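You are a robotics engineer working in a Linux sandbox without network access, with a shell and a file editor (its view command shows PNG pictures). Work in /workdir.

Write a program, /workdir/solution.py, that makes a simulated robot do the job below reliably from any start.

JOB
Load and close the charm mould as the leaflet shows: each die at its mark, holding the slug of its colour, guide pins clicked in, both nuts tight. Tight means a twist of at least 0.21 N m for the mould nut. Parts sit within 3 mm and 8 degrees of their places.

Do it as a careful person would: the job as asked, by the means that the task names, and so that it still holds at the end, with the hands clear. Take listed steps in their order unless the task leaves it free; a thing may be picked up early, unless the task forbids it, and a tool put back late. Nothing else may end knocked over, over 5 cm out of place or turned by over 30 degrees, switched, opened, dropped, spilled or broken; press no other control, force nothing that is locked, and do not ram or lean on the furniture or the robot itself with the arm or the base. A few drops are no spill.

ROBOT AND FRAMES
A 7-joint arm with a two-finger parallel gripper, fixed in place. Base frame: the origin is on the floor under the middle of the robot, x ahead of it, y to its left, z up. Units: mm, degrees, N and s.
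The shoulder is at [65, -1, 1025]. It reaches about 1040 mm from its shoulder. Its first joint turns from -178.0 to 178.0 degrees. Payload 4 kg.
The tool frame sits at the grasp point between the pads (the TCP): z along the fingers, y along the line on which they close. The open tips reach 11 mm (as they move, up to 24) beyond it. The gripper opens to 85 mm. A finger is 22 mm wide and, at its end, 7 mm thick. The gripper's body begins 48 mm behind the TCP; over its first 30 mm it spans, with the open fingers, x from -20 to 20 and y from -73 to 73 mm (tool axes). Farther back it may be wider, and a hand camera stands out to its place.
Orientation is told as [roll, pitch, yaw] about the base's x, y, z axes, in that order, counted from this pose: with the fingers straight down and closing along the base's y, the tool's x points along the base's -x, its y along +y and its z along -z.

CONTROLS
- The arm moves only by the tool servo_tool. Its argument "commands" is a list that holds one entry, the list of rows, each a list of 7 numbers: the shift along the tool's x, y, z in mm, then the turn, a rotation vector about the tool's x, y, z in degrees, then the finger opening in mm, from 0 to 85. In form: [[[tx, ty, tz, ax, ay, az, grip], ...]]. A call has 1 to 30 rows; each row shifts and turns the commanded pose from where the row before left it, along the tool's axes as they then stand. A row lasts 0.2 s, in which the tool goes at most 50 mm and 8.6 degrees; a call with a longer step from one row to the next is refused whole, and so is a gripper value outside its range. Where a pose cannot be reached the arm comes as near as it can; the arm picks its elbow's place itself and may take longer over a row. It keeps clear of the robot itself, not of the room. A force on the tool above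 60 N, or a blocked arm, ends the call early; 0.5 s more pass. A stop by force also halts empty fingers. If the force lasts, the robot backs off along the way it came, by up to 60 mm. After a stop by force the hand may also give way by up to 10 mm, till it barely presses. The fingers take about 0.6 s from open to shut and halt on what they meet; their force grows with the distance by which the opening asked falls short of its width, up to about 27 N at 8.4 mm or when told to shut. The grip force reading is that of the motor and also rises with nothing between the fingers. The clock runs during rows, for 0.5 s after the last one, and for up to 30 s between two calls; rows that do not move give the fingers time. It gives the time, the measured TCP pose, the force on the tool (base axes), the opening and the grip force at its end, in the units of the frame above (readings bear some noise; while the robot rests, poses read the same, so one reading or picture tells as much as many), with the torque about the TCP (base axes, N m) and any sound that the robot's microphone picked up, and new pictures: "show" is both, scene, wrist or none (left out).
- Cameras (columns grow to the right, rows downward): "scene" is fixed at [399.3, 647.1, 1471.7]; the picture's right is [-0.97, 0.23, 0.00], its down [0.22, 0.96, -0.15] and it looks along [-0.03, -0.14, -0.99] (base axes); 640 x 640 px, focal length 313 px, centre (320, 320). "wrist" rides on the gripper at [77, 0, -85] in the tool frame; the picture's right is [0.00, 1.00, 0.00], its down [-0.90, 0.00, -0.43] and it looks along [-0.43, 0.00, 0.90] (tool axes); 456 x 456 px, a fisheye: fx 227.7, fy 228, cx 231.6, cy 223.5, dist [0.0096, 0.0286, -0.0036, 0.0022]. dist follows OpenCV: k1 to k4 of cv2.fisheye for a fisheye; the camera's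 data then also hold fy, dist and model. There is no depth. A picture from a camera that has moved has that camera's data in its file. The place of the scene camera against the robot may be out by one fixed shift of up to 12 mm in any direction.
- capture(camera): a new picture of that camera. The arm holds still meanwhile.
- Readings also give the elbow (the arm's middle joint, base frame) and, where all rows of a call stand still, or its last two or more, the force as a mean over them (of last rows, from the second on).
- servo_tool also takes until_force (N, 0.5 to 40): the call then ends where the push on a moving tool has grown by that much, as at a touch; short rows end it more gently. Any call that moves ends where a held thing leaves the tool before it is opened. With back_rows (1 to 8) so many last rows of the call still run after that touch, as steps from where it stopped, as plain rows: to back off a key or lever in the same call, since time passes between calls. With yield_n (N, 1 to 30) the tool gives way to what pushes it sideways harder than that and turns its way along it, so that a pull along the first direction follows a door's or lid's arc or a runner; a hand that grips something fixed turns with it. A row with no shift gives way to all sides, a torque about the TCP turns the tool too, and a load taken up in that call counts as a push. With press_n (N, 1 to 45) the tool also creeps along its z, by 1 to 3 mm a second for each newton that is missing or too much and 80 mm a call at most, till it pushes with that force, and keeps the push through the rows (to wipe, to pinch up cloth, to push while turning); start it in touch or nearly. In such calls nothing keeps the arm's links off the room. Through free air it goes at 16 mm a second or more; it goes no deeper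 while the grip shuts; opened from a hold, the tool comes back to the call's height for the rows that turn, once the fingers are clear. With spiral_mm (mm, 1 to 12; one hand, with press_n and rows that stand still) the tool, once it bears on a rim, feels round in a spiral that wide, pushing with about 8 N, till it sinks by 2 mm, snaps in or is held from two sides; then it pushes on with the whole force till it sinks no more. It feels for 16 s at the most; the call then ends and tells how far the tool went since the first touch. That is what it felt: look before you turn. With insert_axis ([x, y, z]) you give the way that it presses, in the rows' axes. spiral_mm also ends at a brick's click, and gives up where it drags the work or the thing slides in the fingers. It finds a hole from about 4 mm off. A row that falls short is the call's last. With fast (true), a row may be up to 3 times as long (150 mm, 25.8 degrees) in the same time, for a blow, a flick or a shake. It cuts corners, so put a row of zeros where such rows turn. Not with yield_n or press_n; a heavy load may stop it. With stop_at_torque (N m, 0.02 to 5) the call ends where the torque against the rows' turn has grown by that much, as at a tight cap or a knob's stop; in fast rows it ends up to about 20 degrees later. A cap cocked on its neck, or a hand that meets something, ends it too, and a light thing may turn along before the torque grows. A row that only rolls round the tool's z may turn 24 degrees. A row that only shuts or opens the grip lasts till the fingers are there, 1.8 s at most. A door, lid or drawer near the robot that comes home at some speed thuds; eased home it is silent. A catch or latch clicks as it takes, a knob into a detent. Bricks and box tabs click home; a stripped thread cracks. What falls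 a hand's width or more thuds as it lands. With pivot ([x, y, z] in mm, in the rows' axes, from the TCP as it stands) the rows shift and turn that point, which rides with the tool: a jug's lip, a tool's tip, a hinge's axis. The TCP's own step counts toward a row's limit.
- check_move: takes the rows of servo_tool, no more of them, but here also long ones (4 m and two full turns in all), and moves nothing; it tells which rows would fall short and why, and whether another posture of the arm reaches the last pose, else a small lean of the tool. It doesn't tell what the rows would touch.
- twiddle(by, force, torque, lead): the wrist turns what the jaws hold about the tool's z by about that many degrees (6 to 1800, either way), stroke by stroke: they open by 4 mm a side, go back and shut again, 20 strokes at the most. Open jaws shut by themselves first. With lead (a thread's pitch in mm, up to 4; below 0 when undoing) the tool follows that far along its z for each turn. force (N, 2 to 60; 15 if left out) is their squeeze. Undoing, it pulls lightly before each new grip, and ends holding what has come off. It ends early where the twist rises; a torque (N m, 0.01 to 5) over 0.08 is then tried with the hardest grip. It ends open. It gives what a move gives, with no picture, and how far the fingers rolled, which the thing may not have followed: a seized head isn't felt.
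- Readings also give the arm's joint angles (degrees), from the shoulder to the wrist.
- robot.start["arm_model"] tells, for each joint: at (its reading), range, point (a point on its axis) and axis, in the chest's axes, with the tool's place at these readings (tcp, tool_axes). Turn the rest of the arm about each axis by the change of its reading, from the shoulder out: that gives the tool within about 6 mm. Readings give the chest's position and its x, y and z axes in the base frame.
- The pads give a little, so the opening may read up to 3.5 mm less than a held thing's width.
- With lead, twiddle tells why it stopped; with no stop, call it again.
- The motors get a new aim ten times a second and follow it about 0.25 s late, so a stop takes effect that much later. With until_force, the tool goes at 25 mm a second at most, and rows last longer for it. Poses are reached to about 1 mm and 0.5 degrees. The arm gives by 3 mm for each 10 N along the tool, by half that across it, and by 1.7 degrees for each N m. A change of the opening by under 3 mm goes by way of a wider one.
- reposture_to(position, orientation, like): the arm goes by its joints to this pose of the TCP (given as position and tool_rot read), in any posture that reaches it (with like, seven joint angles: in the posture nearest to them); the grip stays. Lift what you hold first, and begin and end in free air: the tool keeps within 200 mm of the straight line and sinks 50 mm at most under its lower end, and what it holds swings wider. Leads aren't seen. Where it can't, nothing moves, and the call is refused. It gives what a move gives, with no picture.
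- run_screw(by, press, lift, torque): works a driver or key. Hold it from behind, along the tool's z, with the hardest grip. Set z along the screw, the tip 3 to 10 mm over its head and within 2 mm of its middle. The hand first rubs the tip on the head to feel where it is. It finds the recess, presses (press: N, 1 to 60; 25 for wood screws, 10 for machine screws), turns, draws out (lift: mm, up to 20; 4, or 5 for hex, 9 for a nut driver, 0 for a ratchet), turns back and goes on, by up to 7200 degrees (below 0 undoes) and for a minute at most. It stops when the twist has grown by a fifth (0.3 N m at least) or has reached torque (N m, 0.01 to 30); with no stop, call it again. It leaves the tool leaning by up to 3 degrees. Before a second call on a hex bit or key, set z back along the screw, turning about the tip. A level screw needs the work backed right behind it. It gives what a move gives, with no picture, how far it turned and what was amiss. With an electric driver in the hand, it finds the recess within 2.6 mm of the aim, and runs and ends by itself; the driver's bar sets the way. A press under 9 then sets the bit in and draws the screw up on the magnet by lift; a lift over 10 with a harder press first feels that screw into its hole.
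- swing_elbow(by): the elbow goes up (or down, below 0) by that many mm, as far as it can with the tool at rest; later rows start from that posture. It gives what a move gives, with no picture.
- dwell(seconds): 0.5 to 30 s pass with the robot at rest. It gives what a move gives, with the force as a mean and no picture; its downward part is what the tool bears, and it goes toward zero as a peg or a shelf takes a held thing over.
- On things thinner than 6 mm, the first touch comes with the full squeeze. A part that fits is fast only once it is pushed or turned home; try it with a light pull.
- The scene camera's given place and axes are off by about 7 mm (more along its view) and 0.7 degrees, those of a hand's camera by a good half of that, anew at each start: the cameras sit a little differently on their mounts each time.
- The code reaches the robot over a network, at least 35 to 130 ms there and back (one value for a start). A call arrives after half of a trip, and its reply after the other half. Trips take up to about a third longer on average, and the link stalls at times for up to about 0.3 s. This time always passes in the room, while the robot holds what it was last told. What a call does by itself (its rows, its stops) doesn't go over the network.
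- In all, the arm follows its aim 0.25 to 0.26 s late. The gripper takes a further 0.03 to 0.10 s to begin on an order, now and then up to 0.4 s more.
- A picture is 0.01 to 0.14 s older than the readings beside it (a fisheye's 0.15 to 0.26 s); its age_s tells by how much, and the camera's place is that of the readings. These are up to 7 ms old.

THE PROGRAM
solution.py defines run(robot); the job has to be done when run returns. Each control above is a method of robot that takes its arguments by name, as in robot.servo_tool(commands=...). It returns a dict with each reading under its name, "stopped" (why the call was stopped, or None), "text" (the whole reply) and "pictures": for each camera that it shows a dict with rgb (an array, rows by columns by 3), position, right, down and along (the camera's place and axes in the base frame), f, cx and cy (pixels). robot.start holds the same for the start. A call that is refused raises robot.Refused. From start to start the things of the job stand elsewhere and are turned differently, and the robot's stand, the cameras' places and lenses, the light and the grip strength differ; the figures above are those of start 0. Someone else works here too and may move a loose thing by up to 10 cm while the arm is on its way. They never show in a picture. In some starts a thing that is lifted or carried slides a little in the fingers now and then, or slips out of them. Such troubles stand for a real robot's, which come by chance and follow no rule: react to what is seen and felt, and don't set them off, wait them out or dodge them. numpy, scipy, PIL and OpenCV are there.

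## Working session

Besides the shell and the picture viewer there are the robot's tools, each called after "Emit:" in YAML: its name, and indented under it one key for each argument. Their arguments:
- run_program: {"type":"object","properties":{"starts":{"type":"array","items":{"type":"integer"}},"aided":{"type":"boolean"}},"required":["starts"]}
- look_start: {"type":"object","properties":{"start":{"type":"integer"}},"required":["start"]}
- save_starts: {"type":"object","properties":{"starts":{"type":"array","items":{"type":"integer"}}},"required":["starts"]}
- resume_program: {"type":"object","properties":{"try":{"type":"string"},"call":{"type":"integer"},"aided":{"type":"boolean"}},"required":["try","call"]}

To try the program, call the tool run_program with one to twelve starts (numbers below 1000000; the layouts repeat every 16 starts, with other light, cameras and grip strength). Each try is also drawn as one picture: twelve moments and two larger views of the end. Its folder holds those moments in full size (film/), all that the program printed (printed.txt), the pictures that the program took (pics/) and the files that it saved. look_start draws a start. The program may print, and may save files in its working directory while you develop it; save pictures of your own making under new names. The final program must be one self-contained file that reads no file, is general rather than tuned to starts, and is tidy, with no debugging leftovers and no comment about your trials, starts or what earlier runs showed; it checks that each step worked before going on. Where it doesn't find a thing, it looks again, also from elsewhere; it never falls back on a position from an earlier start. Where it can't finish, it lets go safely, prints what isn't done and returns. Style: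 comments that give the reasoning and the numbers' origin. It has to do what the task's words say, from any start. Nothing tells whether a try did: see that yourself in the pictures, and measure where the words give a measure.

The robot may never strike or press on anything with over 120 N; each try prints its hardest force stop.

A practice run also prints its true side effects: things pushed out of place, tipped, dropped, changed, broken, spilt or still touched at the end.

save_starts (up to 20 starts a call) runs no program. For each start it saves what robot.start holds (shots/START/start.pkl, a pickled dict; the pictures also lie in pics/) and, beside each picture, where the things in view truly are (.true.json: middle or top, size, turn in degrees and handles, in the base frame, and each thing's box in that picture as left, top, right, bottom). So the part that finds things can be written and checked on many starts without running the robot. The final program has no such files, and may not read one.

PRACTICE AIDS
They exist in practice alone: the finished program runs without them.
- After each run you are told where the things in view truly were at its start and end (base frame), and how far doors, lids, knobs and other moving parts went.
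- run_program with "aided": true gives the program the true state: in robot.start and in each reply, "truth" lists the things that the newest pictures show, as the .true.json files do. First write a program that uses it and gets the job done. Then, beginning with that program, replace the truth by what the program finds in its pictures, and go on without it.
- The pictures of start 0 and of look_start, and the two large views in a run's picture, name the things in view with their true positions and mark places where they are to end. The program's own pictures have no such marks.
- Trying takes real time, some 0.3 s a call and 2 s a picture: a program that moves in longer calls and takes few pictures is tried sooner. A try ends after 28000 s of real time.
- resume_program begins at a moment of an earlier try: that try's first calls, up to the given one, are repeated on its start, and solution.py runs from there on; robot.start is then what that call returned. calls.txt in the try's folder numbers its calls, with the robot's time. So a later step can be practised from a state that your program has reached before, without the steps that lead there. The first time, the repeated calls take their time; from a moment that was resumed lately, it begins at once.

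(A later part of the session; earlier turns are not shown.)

Emit:
run_program:
  starts: [16,18,19,20,21,26,28,23]
  aided: true

```text
start 16: the program ran to its end; ended at 28 s after 14 calls; force stops 0; side effects: none; picture: runs/011_start16/film.png
truly, at the start (base frame, mm): mould base middle [327.0, 625.0, 822.0], turned -135.0 degrees; heart die middle [475.0, 318.0, 800.0], turned -45.0 degrees; plastic slug middle [457.0, 416.0, 796.0], turned -45.0 degrees; star die middle [286.0, 426.0, 791.0], turned 119.0 degrees; plastic slug middle [530.0, 342.0, 796.0], turned -45.0 degrees; flower die middle [463.0, 250.0, 791.0], turned -157.0 degrees; plastic slug middle [420.0, 453.0, 796.0], turned -45.0 degrees; butterfly die middle [430.0, 363.0, 800.0], turned -45.0 degrees; plastic slug middle [494.0, 379.0, 796.0], turned -45.0 degrees; pressure plate middle [555.0, 428.0, 814.0], turned -45.0 degrees; steel collar middle [431.0, 300.0, 785.0], turned 178.0 degrees; guide pin middle [697.0, 301.0, 817.0], turned -45.0 degrees; mould nut middle [567.0, 232.0, 794.0], turned -45.0 degrees; guide pin middle [658.0, 262.0, 817.0], turned -45.0 degrees; mould nut middle [614.0, 202.0, 794.0], turned -104.0 degrees; mould parts board middle [544.0, 354.0, 791.0], turned -45.0 degrees
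truly, at the end (base frame, mm): mould base middle [327.0, 625.0, 822.0], turned -135.0 degrees; heart die middle [475.0, 318.0, 800.0], turned -45.0 degrees; plastic slug middle [457.0, 416.0, 796.0], turned -45.0 degrees; star die middle [286.0, 426.0, 791.0], turned 119.0 degrees; plastic slug middle [530.0, 342.0, 796.0], turned -45.0 degrees; flower die middle [463.0, 250.0, 791.0], turned -157.0 degrees; plastic slug middle [420.0, 453.0, 796.0], turned -45.0 degrees; butterfly die middle [430.0, 363.0, 800.0], turned -45.0 degrees; plastic slug middle [494.0, 379.0, 796.0], turned -45.0 degrees; pressure plate middle [555.0, 428.0, 814.0], turned -45.0 degrees; steel collar middle [431.0, 300.0, 785.0], turned 178.0 degrees; steel collar middle [527.0, 184.0, 785.0], turned 125.0 degrees; guide pin middle [697.0, 301.0, 817.0], turned -45.0 degrees; mould nut middle [567.0, 232.0, 794.0], turned -45.0 degrees; mould nut middle [614.0, 202.0, 794.0], turned -104.0 degrees; mould parts board middle [544.0, 354.0, 791.0], turned -45.0 degrees
None []
survey True 3.4 [79.0, 15.5, -16.3, 86.2, 21.8, 67.8, 121.4] [ 91.  15.   0.  87.  17.  66. 126.] 0.22 [] None
survey True 4.8 [74.3, 12.7, -12.5, 89.5, 18.4, 64.6, 129.9] [ 84.  12.   0.  90.  15.  64. 133.] 0.35 [] None
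survey True 6.2 [65.9, 15.6, -11.6, 84.0, 12.5, 68.8, 142.0] [ 75.  15.   0.  84.   9.  68. 145.] 0.65 [] None
survey True 8.4 [57.3, 19.6, 3.3, 80.3, 16.0, 68.8, 121.1] [ 55.  20.   0.  80.  17.  69. 120.] 0.14 [] None
survey True 11.0 [58.5, 34.1, 8.0, 56.1, -4.3, 90.1, 73.2] [55. 34.  0. 56.  0. 90. 70.] 0.0 [] None
SQ 1 1.3 [58.5, 34.1, 8.0, 56.1, -4.3, 90.1, 73.2] [55.0, 34.2, 0.5, 55.9, -0.1, 89.9, 70.6] [0.  0.1 0.1]
survey True 15.1 [69.0, 22.3, 11.0, 79.4, -6.5, 53.7, 4.7] [62. 22.  0. 79. -0. 53. -0.] 0.0 [] None
survey True 17.1 [50.3, 33.6, 16.0, 66.6, -8.8, 81.1, 6.3] [42. 33.  0. 66.  0. 81. -0.] 0.0 [] None
SQ 0 1.0 [50.3, 33.6, 16.0, 66.6, -8.8, 81.1, 6.3] [50.4, 33.5, 16.0, 66.6, -8.8, 81.1, 6.3] [-0.2  0.3  0.2]
survey True 20.1 [35.9, 22.8, 23.3, 89.6, -13.5, 49.9, 11.3] [20. 22.  0. 89. -0. 49.  0.] 0.0 [] None
survey True 23.3 [46.3, 31.3, 42.2, 77.3, -21.0, 79.2, -62.4] [ 22.  28.   0.  76.  -0.  76. -80.] 0.0 [] None
survey True 25.9 [47.8, 32.2, 24.9, 70.7, -21.9, 97.7, -26.8] [ 34.  31.   0.  70. -12.  95. -36.] 0.0 [] None
SQ 1 1.9 [47.8, 32.2, 24.9, 70.7, -21.9, 97.7, -26.8] [33.9, 31.3, -0.1, 70.0, -11.6, 94.8, -36.4] [ 0.1 -0.3 -0.2]

start 18: the program ran to its end; ended at 28 s after 14 calls; force stops 0; side effects: none; picture: runs/011_start18/film.png
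truly, at the start (base frame, mm): mould base middle [205.0, 693.0, 822.0], turned -136.0 degrees; heart die middle [440.0, 354.0, 800.0], turned -45.0 degrees; plastic slug middle [415.0, 466.0, 796.0], turned 139.0 degrees; star die middle [337.0, 452.0, 800.0], turned -57.0 degrees; plastic slug middle [496.0, 366.0, 796.0], turned -94.0 degrees; flower die middle [455.0, 253.0, 791.0], turned 35.0 degrees; plastic slug middle [384.0, 488.0, 796.0], turned -45.0 degrees; butterfly die middle [382.0, 421.0, 800.0], turned 141.0 degrees; plastic slug middle [458.0, 415.0, 796.0], turned -45.0 degrees; pressure plate middle [520.0, 463.0, 814.0], turned -45.0 degrees; steel collar middle [359.0, 333.0, 785.0], turned -162.0 degrees; steel collar middle [523.0, 206.0, 785.0], turned -16.0 degrees; guide pin middle [661.0, 336.0, 817.0], turned -45.0 degrees; mould nut middle [522.0, 289.0, 794.0], turned 0.0 degrees; guide pin middle [622.0, 297.0, 817.0], turned -45.0 degrees; mould nut middle [597.0, 243.0, 794.0], turned 155.0 degrees
truly, at the end (base frame, mm): mould base middle [205.0, 693.0, 822.0], turned -136.0 degrees; heart die middle [440.0, 354.0, 800.0], turned -45.0 degrees; plastic slug middle [415.0, 466.0, 796.0], turned 139.0 degrees; star die middle [337.0, 452.0, 800.0], turned -57.0 degrees; plastic slug middle [496.0, 366.0, 796.0], turned -94.0 degrees; flower die middle [455.0, 253.0, 791.0], turned 35.0 degrees; plastic slug middle [384.0, 488.0, 796.0], turned -45.0 degrees; butterfly die middle [382.0, 421.0, 800.0], turned 141.0 degrees; plastic slug middle [458.0, 415.0, 796.0], turned -45.0 degrees; pressure plate middle [520.0, 463.0, 814.0], turned -45.0 degrees; steel collar middle [359.0, 333.0, 785.0], turned -162.0 degrees; steel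 collar middle [523.0, 206.0, 785.0], turned -16.0 degrees; guide pin middle [661.0, 336.0, 817.0], turned -45.0 degrees; mould nut middle [522.0, 289.0, 794.0], turned 0.0 degrees; guide pin middle [622.0, 297.0, 817.0], turned -45.0 degrees; mould nut middle [597.0, 243.0, 794.0], turned 155.0 degrees
None ["row 1 (row 1: the arm would meet the robot's body; short by 20.0 mm and 0.0 degrees)"]
survey False 1.6 [95.3, 13.4, -3.6, 86.1, 3.1, 78.9, 86.2] [98. 13.  0. 86.  2. 79. 87.] 0.22 ["row 1 (row 1: the arm would meet the robot's body; short by 5.0 mm and 1.0 degrees)"] None
survey True 3.8 [94.1, 12.3, 12.6, 90.1, 11.5, 62.9, 136.1] [ 84.  12.   0.  90.  15.  64. 133.] 0.35 [] None
survey True 5.2 [84.3, 15.3, 13.0, 85.4, 4.5, 66.5, 148.9] [ 75.  15.   0.  85.   9.  67. 145.] 0.65 [] None
survey True 7.4 [72.7, 20.1, 26.3, 80.5, 6.7, 68.2, 129.1] [ 55.  19.   0.  80.  17.  70. 120.] 0.14 [] None
survey True 10.0 [69.4, 35.4, 31.1, 57.0, -17.1, 91.8, 81.3] [55. 34.  0. 56.  0. 90. 70.] 0.0 [] None
SQ 1 2.4 [69.4, 35.4, 31.1, 57.0, -17.1, 91.8, 81.3] [54.2, 34.3, -1.4, 55.8, 1.1, 90.5, 69.7] [ 0.1 -0.2 -0.5]
survey True 15.2 [67.4, 22.3, 9.0, 79.4, -5.6, 53.4, 4.7] [62. 22.  0. 79. -0. 53.  1.] 0.0 [] None
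survey True 17.2 [50.9, 33.5, 16.4, 67.5, -8.9, 80.2, 6.4] [42. 33.  0. 67.  0. 80. -0.] 0.0 [] None
SQ 0 0.9 [50.9, 33.5, 16.4, 67.5, -8.9, 80.2, 6.4] [50.9, 33.5, 16.4, 67.6, -8.9, 80.2, 6.5] [ 0.  -0.2  0.1]
survey True 20.1 [34.6, 23.1, 21.6, 89.6, -13.0, 49.3, 10.6] [20. 23.  0. 89. -0. 48.  0.] 0.0 [] None
survey True 23.3 [45.9, 30.2, 40.5, 77.1, -19.5, 79.6, -63.8] [ 22.  27.   0.  76.   0.  77. -80.] 0.0 [] None
survey True 25.9 [46.2, 32.5, 22.8, 69.5, -21.4, 97.8, -27.5] [ 34.  32.   0.  69. -12.  95. -36.] 0.0 [] None
SQ 1 1.8 [46.2, 32.5, 22.8, 69.5, -21.4, 97.8, -27.5] [33.5, 31.7, -0.2, 68.9, -11.7, 95.2, -36.2] [ 0.2 -0.5  0.2]

start 19: the program ran to its end; ended at 28 s after 14 calls; force stops 0; side effects: none; picture: runs/011_start19/film.png
truly, at the start (base frame, mm): mould base middle [246.0, 615.0, 822.0], turned -16.0 degrees; heart die middle [435.0, 329.0, 800.0], turned -46.0 degrees; plastic slug middle [421.0, 451.0, 796.0], turned -45.0 degrees; star die middle [349.0, 444.0, 800.0], turned -45.0 degrees; plastic slug middle [495.0, 378.0, 796.0], turned -45.0 degrees; flower die middle [485.0, 308.0, 800.0], turned -45.0 degrees; plastic slug middle [385.0, 488.0, 796.0], turned -45.0 degrees; butterfly die middle [395.0, 399.0, 800.0], turned -45.0 degrees; plastic slug middle [458.0, 414.0, 796.0], turned -45.0 degrees; pressure plate middle [520.0, 463.0, 814.0], turned -45.0 degrees; steel collar middle [335.0, 379.0, 785.0], turned -122.0 degrees; steel collar middle [381.0, 346.0, 785.0], turned -121.0 degrees; guide pin middle [661.0, 336.0, 817.0], turned -45.0 degrees; mould nut middle [462.0, 247.0, 785.0], turned -64.0 degrees; guide pin middle [622.0, 297.0, 817.0], turned -45.0 degrees; mould nut middle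 [515.0, 194.0, 785.0], turned -89.0 degrees
truly, at the end (base frame, mm): mould base middle [246.0, 615.0, 822.0], turned -16.0 degrees; heart die middle [435.0, 329.0, 800.0], turned -46.0 degrees; plastic slug middle [421.0, 451.0, 796.0], turned -45.0 degrees; star die middle [349.0, 444.0, 800.0], turned -45.0 degrees; plastic slug middle [495.0, 378.0, 796.0], turned -45.0 degrees; flower die middle [485.0, 308.0, 800.0], turned -45.0 degrees; plastic slug middle [385.0, 488.0, 796.0], turned -45.0 degrees; butterfly die middle [395.0, 399.0, 800.0], turned -45.0 degrees; plastic slug middle [458.0, 414.0, 796.0], turned -45.0 degrees; pressure plate middle [520.0, 463.0, 814.0], turned -45.0 degrees; steel collar middle [335.0, 379.0, 785.0], turned -122.0 degrees; steel collar middle [381.0, 346.0, 785.0], turned -121.0 degrees; guide pin middle [661.0, 336.0, 817.0], turned -45.0 degrees; mould nut middle [462.0, 247.0, 785.0], turned -64.0 degrees; guide pin middle [622.0, 297.0, 817.0], turned -45.0 degrees; mould nut middle [515.0, 194.0, 785.0], turned -89.0 degrees
None []
survey True 3.4 [74.4, 16.4, -22.6, 85.6, 23.9, 68.6, 119.7] [ 91.  15.   0.  86.  16.  66. 126.] 0.22 [] None
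survey True 4.9 [67.2, 14.0, -21.9, 88.7, 21.3, 65.5, 127.4] [ 84.  13.   0.  89.  15.  64. 133.] 0.35 [] None
survey True 6.3 [59.6, 16.5, -21.2, 83.9, 16.3, 69.2, 138.2] [ 75.  15.   0.  85.   9.  68. 144.] 0.65 [] None
survey True 8.5 [50.3, 19.6, -5.8, 80.8, 19.7, 69.2, 119.0] [ 54.  19.   0.  81.  17.  69. 121.] 0.14 [] None
survey True 11.2 [54.8, 34.2, -0.5, 55.5, 0.5, 90.4, 69.9] [55. 34.  0. 56.  0. 90. 70.] 0.0 [] None
SQ 1 0.9 [54.8, 34.2, -0.5, 55.5, 0.5, 90.4, 69.9] [54.8, 34.2, -0.5, 55.5, 0.5, 90.4, 69.9] [ 0.  -0.1  0.3]
survey True 14.9 [68.2, 22.5, 10.0, 79.2, -5.9, 53.7, 4.6] [62. 23.  0. 79. -0. 54.  0.] 0.0 [] None
survey True 16.9 [51.0, 33.7, 17.1, 66.9, -9.5, 81.1, 6.6] [42. 33.  0. 67. -0. 80. -0.] 0.0 [] None
SQ 0 1.0 [51.0, 33.7, 17.1, 66.9, -9.5, 81.1, 6.6] [51.0, 33.7, 17.1, 66.9, -9.4, 81.0, 6.6] [-0.1  0.1  0.1]
survey True 19.9 [36.3, 23.0, 24.0, 89.8, -14.3, 49.5, 12.1] [20. 22.  0. 89. -0. 48.  0.] 0.0 [] None
survey True 23.1 [46.5, 31.4, 42.6, 76.9, -21.1, 79.7, -62.5] [ 22.  28.   0.  76.  -0.  76. -80.] 0.0 [] None
survey True 25.8 [46.3, 32.8, 23.2, 69.1, -21.6, 98.4, -27.5] [ 34.  32.   0.  68. -12.  96. -36.] 0.0 [] None
SQ 1 2.0 [46.3, 32.8, 23.2, 69.1, -21.6, 98.4, -27.5] [33.4, 32.0, -0.4, 68.5, -11.5, 95.5, -36.5] [ 0.5 -0.1  0.4]

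start 20: the program ran to its end; ended at 27 s after 14 calls; force stops 0; side effects: none; picture: runs/011_start20/film.png
truly, at the start (base frame, mm): mould base middle [143.0, 578.0, 822.0], turned -62.0 degrees; heart die middle [298.0, 283.0, 800.0], turned -45.0 degrees; plastic slug middle [280.0, 381.0, 796.0], turned -45.0 degrees; star die middle [154.0, 339.0, 791.0], turned -154.0 degrees; plastic slug middle [353.0, 307.0, 796.0], turned -45.0 degrees; flower die middle [344.0, 238.0, 800.0], turned -45.0 degrees; plastic slug middle [252.0, 427.0, 796.0], turned 164.0 degrees; butterfly die middle [210.0, 295.0, 791.0], turned -17.0 degrees; plastic slug middle [317.0, 344.0, 796.0], turned -45.0 degrees; pressure plate middle [378.0, 393.0, 814.0], turned -45.0 degrees; steel collar middle [417.0, 265.0, 794.0], turned 172.0 degrees; steel collar middle [454.0, 202.0, 794.0], turned -85.0 degrees; guide pin middle [520.0, 265.0, 817.0], turned -45.0 degrees; mould nut middle [297.0, 182.0, 785.0], turned 18.0 degrees; guide pin middle [481.0, 226.0, 817.0], turned -45.0 degrees; mould nut middle [421.0, 164.0, 794.0], turned 31.0 degrees
truly, at the end (base frame, mm): mould base middle [143.0, 578.0, 822.0], turned -62.0 degrees; heart die middle [298.0, 283.0, 800.0], turned -45.0 degrees; plastic slug middle [280.0, 381.0, 796.0], turned -45.0 degrees; star die middle [154.0, 339.0, 791.0], turned -154.0 degrees; plastic slug middle [353.0, 307.0, 796.0], turned -45.0 degrees; flower die middle [344.0, 238.0, 800.0], turned -45.0 degrees; plastic slug middle [252.0, 427.0, 796.0], turned 164.0 degrees; butterfly die middle [210.0, 295.0, 791.0], turned -17.0 degrees; plastic slug middle [317.0, 344.0, 796.0], turned -45.0 degrees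; pressure plate middle [378.0, 393.0, 814.0], turned -45.0 degrees; steel collar middle [417.0, 265.0, 794.0], turned 172.0 degrees; steel collar middle [454.0, 202.0, 794.0], turned -85.0 degrees; guide pin middle [520.0, 265.0, 817.0], turned -45.0 degrees; mould nut middle [297.0, 182.0, 785.0], turned 18.0 degrees; guide pin middle [481.0, 226.0, 817.0], turned -45.0 degrees; mould nut middle [421.0, 164.0, 794.0], turned 31.0 degrees
stopped in row 1: the arm was blocked (arm near the robot's body); the commanded pose is now the measured one []
survey True 3.2 [79.6, 15.6, -15.6, 86.1, 21.3, 67.6, 121.6] [ 91.  15.   0.  87.  16.  66. 126.] 0.22 [] None
survey True 4.6 [72.7, 12.9, -14.8, 89.4, 18.9, 64.7, 129.2] [ 84.  12.   0.  90.  15.  64. 133.] 0.35 [] None
survey True 6.0 [64.6, 16.0, -14.0, 84.0, 13.4, 68.7, 140.9] [ 75.  15.   0.  84.   9.  68. 145.] 0.65 [] None
survey True 8.2 [54.8, 19.6, 1.0, 80.6, 16.9, 68.5, 121.3] [ 54.  20.   0.  81.  17.  69. 121.] 0.14 [] None
survey True 10.8 [58.5, 33.9, 7.7, 56.0, -4.3, 90.2, 72.9] [55. 34.  0. 56.  0. 90. 70.] 0.0 [] None
SQ 1 1.1 [58.5, 33.9, 7.7, 56.0, -4.3, 90.2, 72.9] [55.6, 34.0, 1.6, 55.8, -0.9, 90.1, 70.8] [ 0.2 -0.2 -0.1]
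survey True 14.7 [69.9, 22.4, 12.1, 79.5, -6.9, 53.5, 5.4] [62. 22.  0. 79.  0. 53.  0.] 0.0 [] None
survey True 16.7 [52.0, 33.7, 19.1, 66.8, -10.5, 81.2, 7.8] [42. 33.  0. 66.  0. 80.  0.] 0.0 [] None
SQ 0 0.9 [52.0, 33.7, 19.1, 66.8, -10.5, 81.2, 7.8] [52.1, 33.7, 19.1, 66.8, -10.5, 81.2, 7.8] [-0.1  0.1  0.2]
survey True 19.6 [37.6, 23.2, 26.1, 90.1, -15.3, 49.5, 12.9] [20. 22.  0. 89.  0. 48.  0.] 0.0 [] None
survey True 22.8 [47.8, 31.8, 44.6, 77.0, -22.2, 80.2, -61.8] [ 22.  28.   0.  76.  -0.  77. -80.] 0.0 [] None
survey True 25.4 [47.5, 32.7, 25.0, 69.3, -22.4, 98.6, -26.9] [ 34.  32.   0.  69. -12.  96. -37.] 0.0 [] None
SQ 1 2.0 [47.5, 32.7, 25.0, 69.3, -22.4, 98.6, -26.9] [33.6, 31.8, -0.3, 68.6, -11.9, 95.7, -36.3] [ 0.1 -0.2  0.5]

start 21: the program ran to its end; ended at 28 s after 14 calls; force stops 0; side effects: none; picture: runs/011_start21/film.png
truly, at the start (base frame, mm): mould base middle [127.0, 692.0, 822.0], turned -141.0 degrees; heart die middle [334.0, 389.0, 800.0], turned -45.0 degrees; plastic slug middle [315.0, 487.0, 796.0], turned -45.0 degrees; star die middle [205.0, 462.0, 797.0], turned 61.0 degrees; plastic slug middle [399.0, 386.0, 796.0], turned 138.0 degrees; flower die middle [379.0, 344.0, 800.0], turned -45.0 degrees; plastic slug middle [290.0, 526.0, 796.0], turned 146.0 degrees; butterfly die middle [267.0, 431.0, 800.0], turned 36.0 degrees; plastic slug middle [373.0, 448.0, 796.0], turned 96.0 degrees; pressure plate middle [413.0, 499.0, 814.0], turned -45.0 degrees; steel collar middle [283.0, 356.0, 785.0], turned 106.0 degrees; steel collar middle [325.0, 306.0, 785.0], turned 40.0 degrees; guide pin middle [555.0, 371.0, 817.0], turned -45.0 degrees; mould nut middle [426.0, 303.0, 794.0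], turned -45.0 degrees; guide pin middle [516.0, 333.0, 817.0], turned -45.0 degrees; mould nut middle [467.0, 262.0, 794.0], turned -45.0 degrees
truly, at the end (base frame, mm): mould base middle [127.0, 692.0, 822.0], turned -141.0 degrees; heart die middle [334.0, 389.0, 800.0], turned -45.0 degrees; plastic slug middle [315.0, 487.0, 796.0], turned -45.0 degrees; star die middle [205.0, 462.0, 797.0], turned 61.0 degrees; plastic slug middle [399.0, 386.0, 796.0], turned 138.0 degrees; flower die middle [379.0, 344.0, 800.0], turned -45.0 degrees; plastic slug middle [290.0, 526.0, 796.0], turned 146.0 degrees; butterfly die middle [267.0, 431.0, 800.0], turned 36.0 degrees; plastic slug middle [373.0, 448.0, 796.0], turned 96.0 degrees; pressure plate middle [413.0, 499.0, 814.0], turned -45.0 degrees; steel collar middle [283.0, 356.0, 785.0], turned 106.0 degrees; steel collar middle [325.0, 306.0, 785.0], turned 40.0 degrees; guide pin middle [555.0, 371.0, 817.0], turned -45.0 degrees; mould nut middle [426.0, 303.0, 794.0], turned -45.0 degrees; guide pin middle [516.0, 333.0, 817.0], turned -45.0 degrees; mould nut middle [467.0, 262.0, 794.0], turned -45.0 degrees
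None []
survey True 3.2 [83.1, 15.0, -11.1, 86.5, 20.1, 67.2, 122.5] [ 92.  14.   0.  87.  17.  66. 125.] 0.22 [] None
survey True 4.7 [76.6, 12.4, -10.2, 89.6, 17.8, 64.5, 129.9] [ 85.  12.   0.  90.  15.  64. 132.] 0.35 [] None
survey True 6.1 [67.8, 15.2, -9.3, 84.3, 11.5, 68.5, 142.4] [ 75.  15.   0.  85.   9.  68. 145.] 0.65 [] None
survey True 8.3 [57.8, 19.8, 5.4, 80.9, 15.2, 67.7, 122.8] [ 54.  20.   0.  81.  17.  68. 121.] 0.14 [] None
survey True 10.9 [60.7, 34.8, 11.8, 54.2, -6.4, 91.9, 73.6] [55. 35.  0. 54.  0. 92. 69.] 0.0 [] None
SQ 1 1.5 [60.7, 34.8, 11.8, 54.2, -6.4, 91.9, 73.6] [55.0, 34.8, -0.8, 53.9, 0.7, 91.6, 69.3] [ 0.   0.  -0.1]
survey True 15.2 [68.2, 22.6, 9.8, 79.1, -5.5, 53.7, 4.1] [62. 23.  0. 79.  0. 53. -0.] 0.0 [] None
survey True 17.2 [50.6, 33.6, 16.6, 66.8, -9.2, 81.1, 6.6] [42. 33.  0. 66. -0. 80. -0.] 0.0 [] None
SQ 0 1.0 [50.6, 33.6, 16.6, 66.8, -9.2, 81.1, 6.6] [50.6, 33.5, 16.6, 66.8, -9.2, 81.1, 6.6] [ 0.  -0.2  0.3]
survey True 20.2 [34.5, 23.0, 21.6, 89.8, -13.2, 48.9, 11.1] [20. 23.  0. 89. -0. 48.  0.] 0.0 [] None
survey True 23.4 [46.0, 30.7, 40.8, 76.9, -19.8, 79.5, -63.5] [ 22.  28.   0.  76.   0.  77. -80.] 0.0 [] None
survey True 26.1 [46.8, 32.3, 23.2, 69.4, -21.4, 98.4, -27.7] [ 34.  32.   0.  69. -12.  96. -37.] 0.0 [] None
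SQ 1 1.8 [46.8, 32.3, 23.2, 69.4, -21.4, 98.4, -27.7] [33.9, 31.7, -0.2, 68.6, -11.7, 95.9, -36.6] [ 0.2 -0.3  0.1]

start 26: the program ran to its end; ended at 27 s after 14 calls; force stops 0; side effects: none; picture: runs/011_start26/film.png
truly, at the start (base frame, mm): mould base middle [169.0, 569.0, 822.0], turned 29.0 degrees; heart die middle [445.0, 213.0, 800.0], turned 173.0 degrees; plastic slug middle [386.0, 345.0, 796.0], turned -45.0 degrees; star die middle [298.0, 279.0, 791.0], turned -165.0 degrees; plastic slug middle [460.0, 272.0, 796.0], turned -45.0 degrees; flower die middle [464.0, 107.0, 791.0], turned 158.0 degrees; plastic slug middle [349.0, 382.0, 796.0], turned -45.0 degrees; butterfly die middle [362.0, 240.0, 798.0], turned 68.0 degrees; plastic slug middle [423.0, 308.0, 796.0], turned -45.0 degrees; pressure plate middle [484.0, 357.0, 814.0], turned -45.0 degrees; steel collar middle [280.0, 418.0, 785.0], turned 101.0 degrees; steel collar middle [650.0, 270.0, 785.0], turned 26.0 degrees; guide pin middle [626.0, 230.0, 817.0], turned -45.0 degrees; mould nut middle [496.0, 161.0, 794.0], turned -45.0 degrees; guide pin middle [587.0, 191.0, 817.0], turned -45.0 degrees; mould nut middle [537.0, 120.0, 794.0], turned -45.0 degrees
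truly, at the end (base frame, mm): mould base middle [169.0, 569.0, 822.0], turned 29.0 degrees; heart die middle [445.0, 213.0, 800.0], turned 173.0 degrees; plastic slug middle [386.0, 345.0, 796.0], turned -45.0 degrees; star die middle [298.0, 279.0, 791.0], turned -165.0 degrees; plastic slug middle [460.0, 272.0, 796.0], turned -45.0 degrees; flower die middle [464.0, 107.0, 791.0], turned 158.0 degrees; plastic slug middle [349.0, 382.0, 796.0], turned -45.0 degrees; butterfly die middle [362.0, 240.0, 798.0], turned 68.0 degrees; plastic slug middle [423.0, 308.0, 796.0], turned -45.0 degrees; pressure plate middle [484.0, 357.0, 814.0], turned -45.0 degrees; steel collar middle [280.0, 418.0, 785.0], turned 101.0 degrees; mould nut middle [496.0, 161.0, 794.0], turned -45.0 degrees; guide pin middle [587.0, 191.0, 817.0], turned -45.0 degrees; mould nut middle [537.0, 120.0, 794.0], turned -45.0 degrees; mould parts board middle [474.0, 283.0, 791.0], turned -45.0 degrees; heart charm middle [523.0, 539.0, 785.0], turned -45.0 degrees
None []
survey True 3.5 [82.6, 15.1, -11.6, 86.3, 20.2, 67.4, 122.8] [ 91.  15.   0.  87.  17.  67. 126.] 0.22 [] None
survey True 4.8 [75.9, 12.7, -10.8, 89.4, 18.0, 64.5, 130.2] [ 85.  12.   0.  90.  15.  64. 133.] 0.35 [] None
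survey True 6.2 [67.6, 15.8, -9.9, 83.9, 12.2, 68.5, 141.9] [ 75.  15.   0.  84.   9.  68. 145.] 0.65 [] None
survey True 8.3 [57.7, 19.5, 4.9, 80.4, 15.3, 68.6, 122.7] [ 55.  20.   0.  80.  17.  69. 121.] 0.14 [] None
survey True 10.9 [60.3, 34.2, 11.3, 55.8, -6.1, 90.7, 74.3] [55. 34.  0. 56.  0. 90. 70.] 0.0 [] None
SQ 1 1.4 [60.3, 34.2, 11.3, 55.8, -6.1, 90.7, 74.3] [54.2, 34.2, -1.7, 55.5, 1.1, 90.4, 69.7] [-0.1  0.   0.1]
survey True 15.0 [67.4, 22.5, 8.8, 79.3, -5.6, 53.5, 4.3] [62. 22.  0. 79. -0. 53.  0.] 0.0 [] None
survey True 17.0 [50.4, 33.5, 16.0, 66.6, -8.9, 81.2, 6.6] [42. 33.  0. 66.  0. 81.  0.] 0.0 [] None
SQ 0 0.8 [50.4, 33.5, 16.0, 66.6, -8.9, 81.2, 6.6] [50.4, 33.5, 16.0, 66.6, -8.9, 81.2, 6.6] [-0.1  0.2  0. ]
survey True 19.8 [36.1, 23.0, 23.5, 90.7, -14.0, 48.3, 11.6] [20. 22.  0. 90.  0. 47. -0.] 0.0 [] None
survey True 22.9 [46.7, 30.5, 42.0, 77.9, -20.4, 78.7, -62.8] [ 22.  27.   0.  77.  -0.  76. -80.] 0.0 [] None
survey True 25.5 [46.0, 32.2, 22.5, 69.8, -21.5, 97.9, -27.6] [ 34.  32.   0.  69. -12.  95. -36.] 0.0 [] None
SQ 1 1.8 [46.0, 32.2, 22.5, 69.8, -21.5, 97.9, -27.6] [33.5, 31.7, 0.1, 69.0, -12.3, 95.6, -36.0] [0.  0.  0.1]

start 28: the program ran to its end; ended at 28 s after 14 calls; force stops 0; side effects: none; picture: runs/011_start28/film.png
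truly, at the start (base frame, mm): mould base middle [320.0, 569.0, 822.0], turned 30.0 degrees; heart die middle [472.0, 215.0, 796.0], turned 136.0 degrees; plastic slug middle [469.0, 340.0, 796.0], turned 177.0 degrees; star die middle [397.0, 339.0, 800.0], turned -44.0 degrees; plastic slug middle [544.0, 276.0, 796.0], turned -44.0 degrees; flower die middle [522.0, 187.0, 800.0], turned 126.0 degrees; plastic slug middle [431.0, 384.0, 796.0], turned -44.0 degrees; butterfly die middle [442.0, 281.0, 800.0], turned -10.0 degrees; plastic slug middle [519.0, 315.0, 796.0], turned 66.0 degrees; pressure plate middle [567.0, 362.0, 814.0], turned -44.0 degrees; steel collar middle [316.0, 384.0, 785.0], turned -4.0 degrees; steel collar middle [368.0, 413.0, 785.0], turned -36.0 degrees; guide pin middle [711.0, 238.0, 817.0], turned -44.0 degrees; mould nut middle [550.0, 95.0, 785.0], turned -158.0 degrees; guide pin middle [673.0, 198.0, 817.0], turned -44.0 degrees; mould nut middle [625.0, 126.0, 794.0], turned -44.0 degrees
truly, at the end (base frame, mm): mould base middle [320.0, 569.0, 822.0], turned 30.0 degrees; heart die middle [472.0, 215.0, 796.0], turned 136.0 degrees; plastic slug middle [469.0, 340.0, 796.0], turned 177.0 degrees; star die middle [397.0, 339.0, 800.0], turned -44.0 degrees; plastic slug middle [544.0, 276.0, 796.0], turned -44.0 degrees; flower die middle [522.0, 187.0, 800.0], turned 126.0 degrees; plastic slug middle [431.0, 384.0, 796.0], turned -44.0 degrees; butterfly die middle [442.0, 281.0, 800.0], turned -10.0 degrees; plastic slug middle [519.0, 315.0, 796.0], turned 66.0 degrees; pressure plate middle [567.0, 362.0, 814.0], turned -44.0 degrees; steel collar middle [316.0, 384.0, 785.0], turned -4.0 degrees; steel collar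 middle [368.0, 413.0, 785.0], turned -36.0 degrees; guide pin middle [711.0, 238.0, 817.0], turned -44.0 degrees; mould nut middle [550.0, 95.0, 785.0], turned -158.0 degrees; guide pin middle [673.0, 198.0, 817.0], turned -44.0 degrees; mould nut middle [625.0, 126.0, 794.0], turned -44.0 degrees
None []
survey True 3.2 [81.2, 15.3, -13.7, 86.6, 20.8, 67.4, 121.9] [ 92.  15.   0.  87.  17.  66. 125.] 0.22 [] None
survey True 4.6 [74.0, 12.4, -12.8, 89.9, 18.2, 64.1, 129.8] [ 84.  12.   0.  90.  15.  63. 133.] 0.35 [] None
survey True 6.0 [68.5, 15.4, -8.4, 83.8, 11.2, 68.7, 142.8] [ 75.  15.   0.  84.   9.  68. 145.] 0.65 [] None
survey True 8.2 [58.6, 19.5, 5.9, 80.8, 14.9, 68.0, 122.6] [ 55.  20.   0.  81.  17.  69. 121.] 0.14 [] None
survey True 10.8 [60.6, 34.2, 12.5, 55.5, -7.2, 90.9, 74.6] [55. 34.  0. 55. -0. 91. 70.] 0.0 [] None
SQ 1 1.4 [60.6, 34.2, 12.5, 55.5, -7.2, 90.9, 74.6] [54.1, 34.1, -1.4, 55.2, 0.6, 90.5, 69.7] [-0.3  0.   0.1]
survey True 15.0 [67.9, 22.7, 9.4, 78.9, -5.3, 53.7, 4.2] [62. 23.  0. 79.  0. 53.  0.] 0.0 [] None
survey True 17.0 [50.8, 33.1, 16.4, 67.5, -9.1, 80.6, 6.6] [42. 33.  0. 67. -0. 80. -0.] 0.0 [] None
SQ 0 0.9 [50.8, 33.1, 16.4, 67.5, -9.1, 80.6, 6.6] [50.8, 33.0, 16.4, 67.5, -9.1, 80.6, 6.6] [-0.1  0.2  0.1]
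survey True 19.9 [35.8, 23.6, 23.6, 89.7, -13.9, 49.2, 11.5] [20. 23.  0. 89.  0. 48. -0.] 0.0 [] None
survey True 23.1 [46.7, 30.7, 42.3, 77.1, -20.5, 79.5, -62.8] [ 22.  27.   0.  76.  -0.  76. -80.] 0.0 [] None
survey True 25.7 [46.1, 32.6, 22.8, 68.7, -21.6, 98.5, -27.8] [ 34.  32.   0.  68. -12.  96. -37.] 0.0 [] None
SQ 1 1.9 [46.1, 32.6, 22.8, 68.7, -21.6, 98.5, -27.8] [34.1, 31.9, 0.7, 68.1, -12.2, 96.0, -36.3] [-0.4  0.1 -0.3]

start 23: the program ran to its end; ended at 29 s after 14 calls; force stops 0; side effects: none; picture: runs/011_start23/film.png
truly, at the start (base frame, mm): mould base middle [224.0, 672.0, 822.0], turned -131.0 degrees; heart die middle [347.0, 320.0, 797.0], turned -105.0 degrees; plastic slug middle [351.0, 451.0, 796.0], turned -45.0 degrees; star die middle [224.0, 458.0, 796.0], turned -57.0 degrees; plastic slug middle [424.0, 378.0, 796.0], turned -45.0 degrees; flower die middle [414.0, 308.0, 800.0], turned -45.0 degrees; plastic slug middle [299.0, 496.0, 796.0], turned -59.0 degrees; butterfly die middle [298.0, 369.0, 797.0], turned 128.0 degrees; plastic slug middle [387.0, 415.0, 796.0], turned -45.0 degrees; pressure plate middle [449.0, 463.0, 814.0], turned -45.0 degrees; steel collar middle [390.0, 246.0, 785.0], turned -159.0 degrees; guide pin middle [590.0, 336.0, 817.0], turned -45.0 degrees; mould nut middle [461.0, 267.0, 794.0], turned -45.0 degrees; guide pin middle [551.0, 297.0, 817.0], turned -45.0 degrees; mould nut middle [443.0, 214.0, 785.0], turned -166.0 degrees; mould parts board middle [438.0, 389.0, 791.0], turned -45.0 degrees
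truly, at the end (base frame, mm): mould base middle [224.0, 672.0, 822.0], turned -131.0 degrees; heart die middle [347.0, 320.0, 797.0], turned -105.0 degrees; plastic slug middle [351.0, 451.0, 796.0], turned -45.0 degrees; star die middle [224.0, 458.0, 796.0], turned -57.0 degrees; plastic slug middle [424.0, 378.0, 796.0], turned -45.0 degrees; flower die middle [414.0, 308.0, 800.0], turned -45.0 degrees; plastic slug middle [299.0, 496.0, 796.0], turned -59.0 degrees; butterfly die middle [298.0, 369.0, 797.0], turned 128.0 degrees; plastic slug middle [387.0, 415.0, 796.0], turned -45.0 degrees; pressure plate middle [449.0, 463.0, 814.0], turned -45.0 degrees; steel collar middle [390.0, 246.0, 785.0], turned -159.0 degrees; guide pin middle [590.0, 336.0, 817.0], turned -45.0 degrees; mould nut middle [461.0, 267.0, 794.0], turned -45.0 degrees; guide pin middle [551.0, 297.0, 817.0], turned -45.0 degrees; mould nut middle [443.0, 214.0, 785.0], turned -166.0 degrees; mould parts board middle [438.0, 389.0, 791.0], turned -45.0 degrees
None []
survey True 4.2 [54.0, 22.8, -54.9, 85.4, 37.8, 74.4, 108.3] [ 91.  15.   0.  87.  17.  66. 125.] 0.22 [] None
survey True 5.6 [44.2, 20.2, -56.0, 88.8, 35.1, 70.5, 115.6] [ 85.  12.   0.  90.  15.  63. 132.] 0.35 [] None
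survey True 7.0 [37.7, 23.9, -56.3, 83.1, 32.1, 74.4, 125.7] [ 75.  15.   0.  84.   9.  68. 145.] 0.65 [] None
survey True 9.1 [27.8, 24.6, -41.3, 79.5, 35.4, 74.9, 107.4] [ 54.  20.   0.  81.  17.  69. 121.] 0.14 [] None
survey True 11.7 [40.9, 37.2, -31.7, 55.1, 18.8, 91.9, 58.5] [55. 34.  0. 56.  0. 90. 70.] 0.0 [] None
SQ 1 2.1 [40.9, 37.2, -31.7, 55.1, 18.8, 91.9, 58.5] [54.2, 34.0, -1.8, 56.0, 1.3, 90.0, 69.4] [-0.1 -0.2  0.1]
survey True 16.6 [67.4, 22.6, 8.6, 79.0, -5.2, 53.9, 3.7] [62. 23.  0. 79. -0. 54. -0.] 0.0 [] None
survey True 18.6 [50.4, 33.5, 16.2, 67.0, -9.2, 80.9, 6.6] [42. 33.  0. 67. -0. 80.  0.] 0.0 [] None
SQ 0 0.9 [50.4, 33.5, 16.2, 67.0, -9.2, 80.9, 6.6] [50.4, 33.4, 16.2, 67.0, -9.1, 80.8, 6.6] [-0.2  0.1  0.2]
survey True 21.5 [36.0, 23.1, 23.3, 90.2, -13.6, 48.8, 11.2] [20. 22.  0. 90.  0. 48. -0.] 0.0 [] None
survey True 24.7 [46.5, 30.7, 41.8, 77.2, -20.3, 79.5, -63.1] [ 22.  27.   0.  76.  -0.  76. -80.] 0.0 [] None
survey True 27.2 [46.2, 32.3, 22.4, 69.2, -21.1, 98.2, -27.8] [ 34.  32.   0.  69. -12.  96. -36.] 0.0 [] None
SQ 1 1.9 [46.2, 32.3, 22.4, 69.2, -21.1, 98.2, -27.8] [33.8, 31.7, -0.4, 68.6, -11.5, 95.6, -36.5] [-0.3  0.  -0.2]
```

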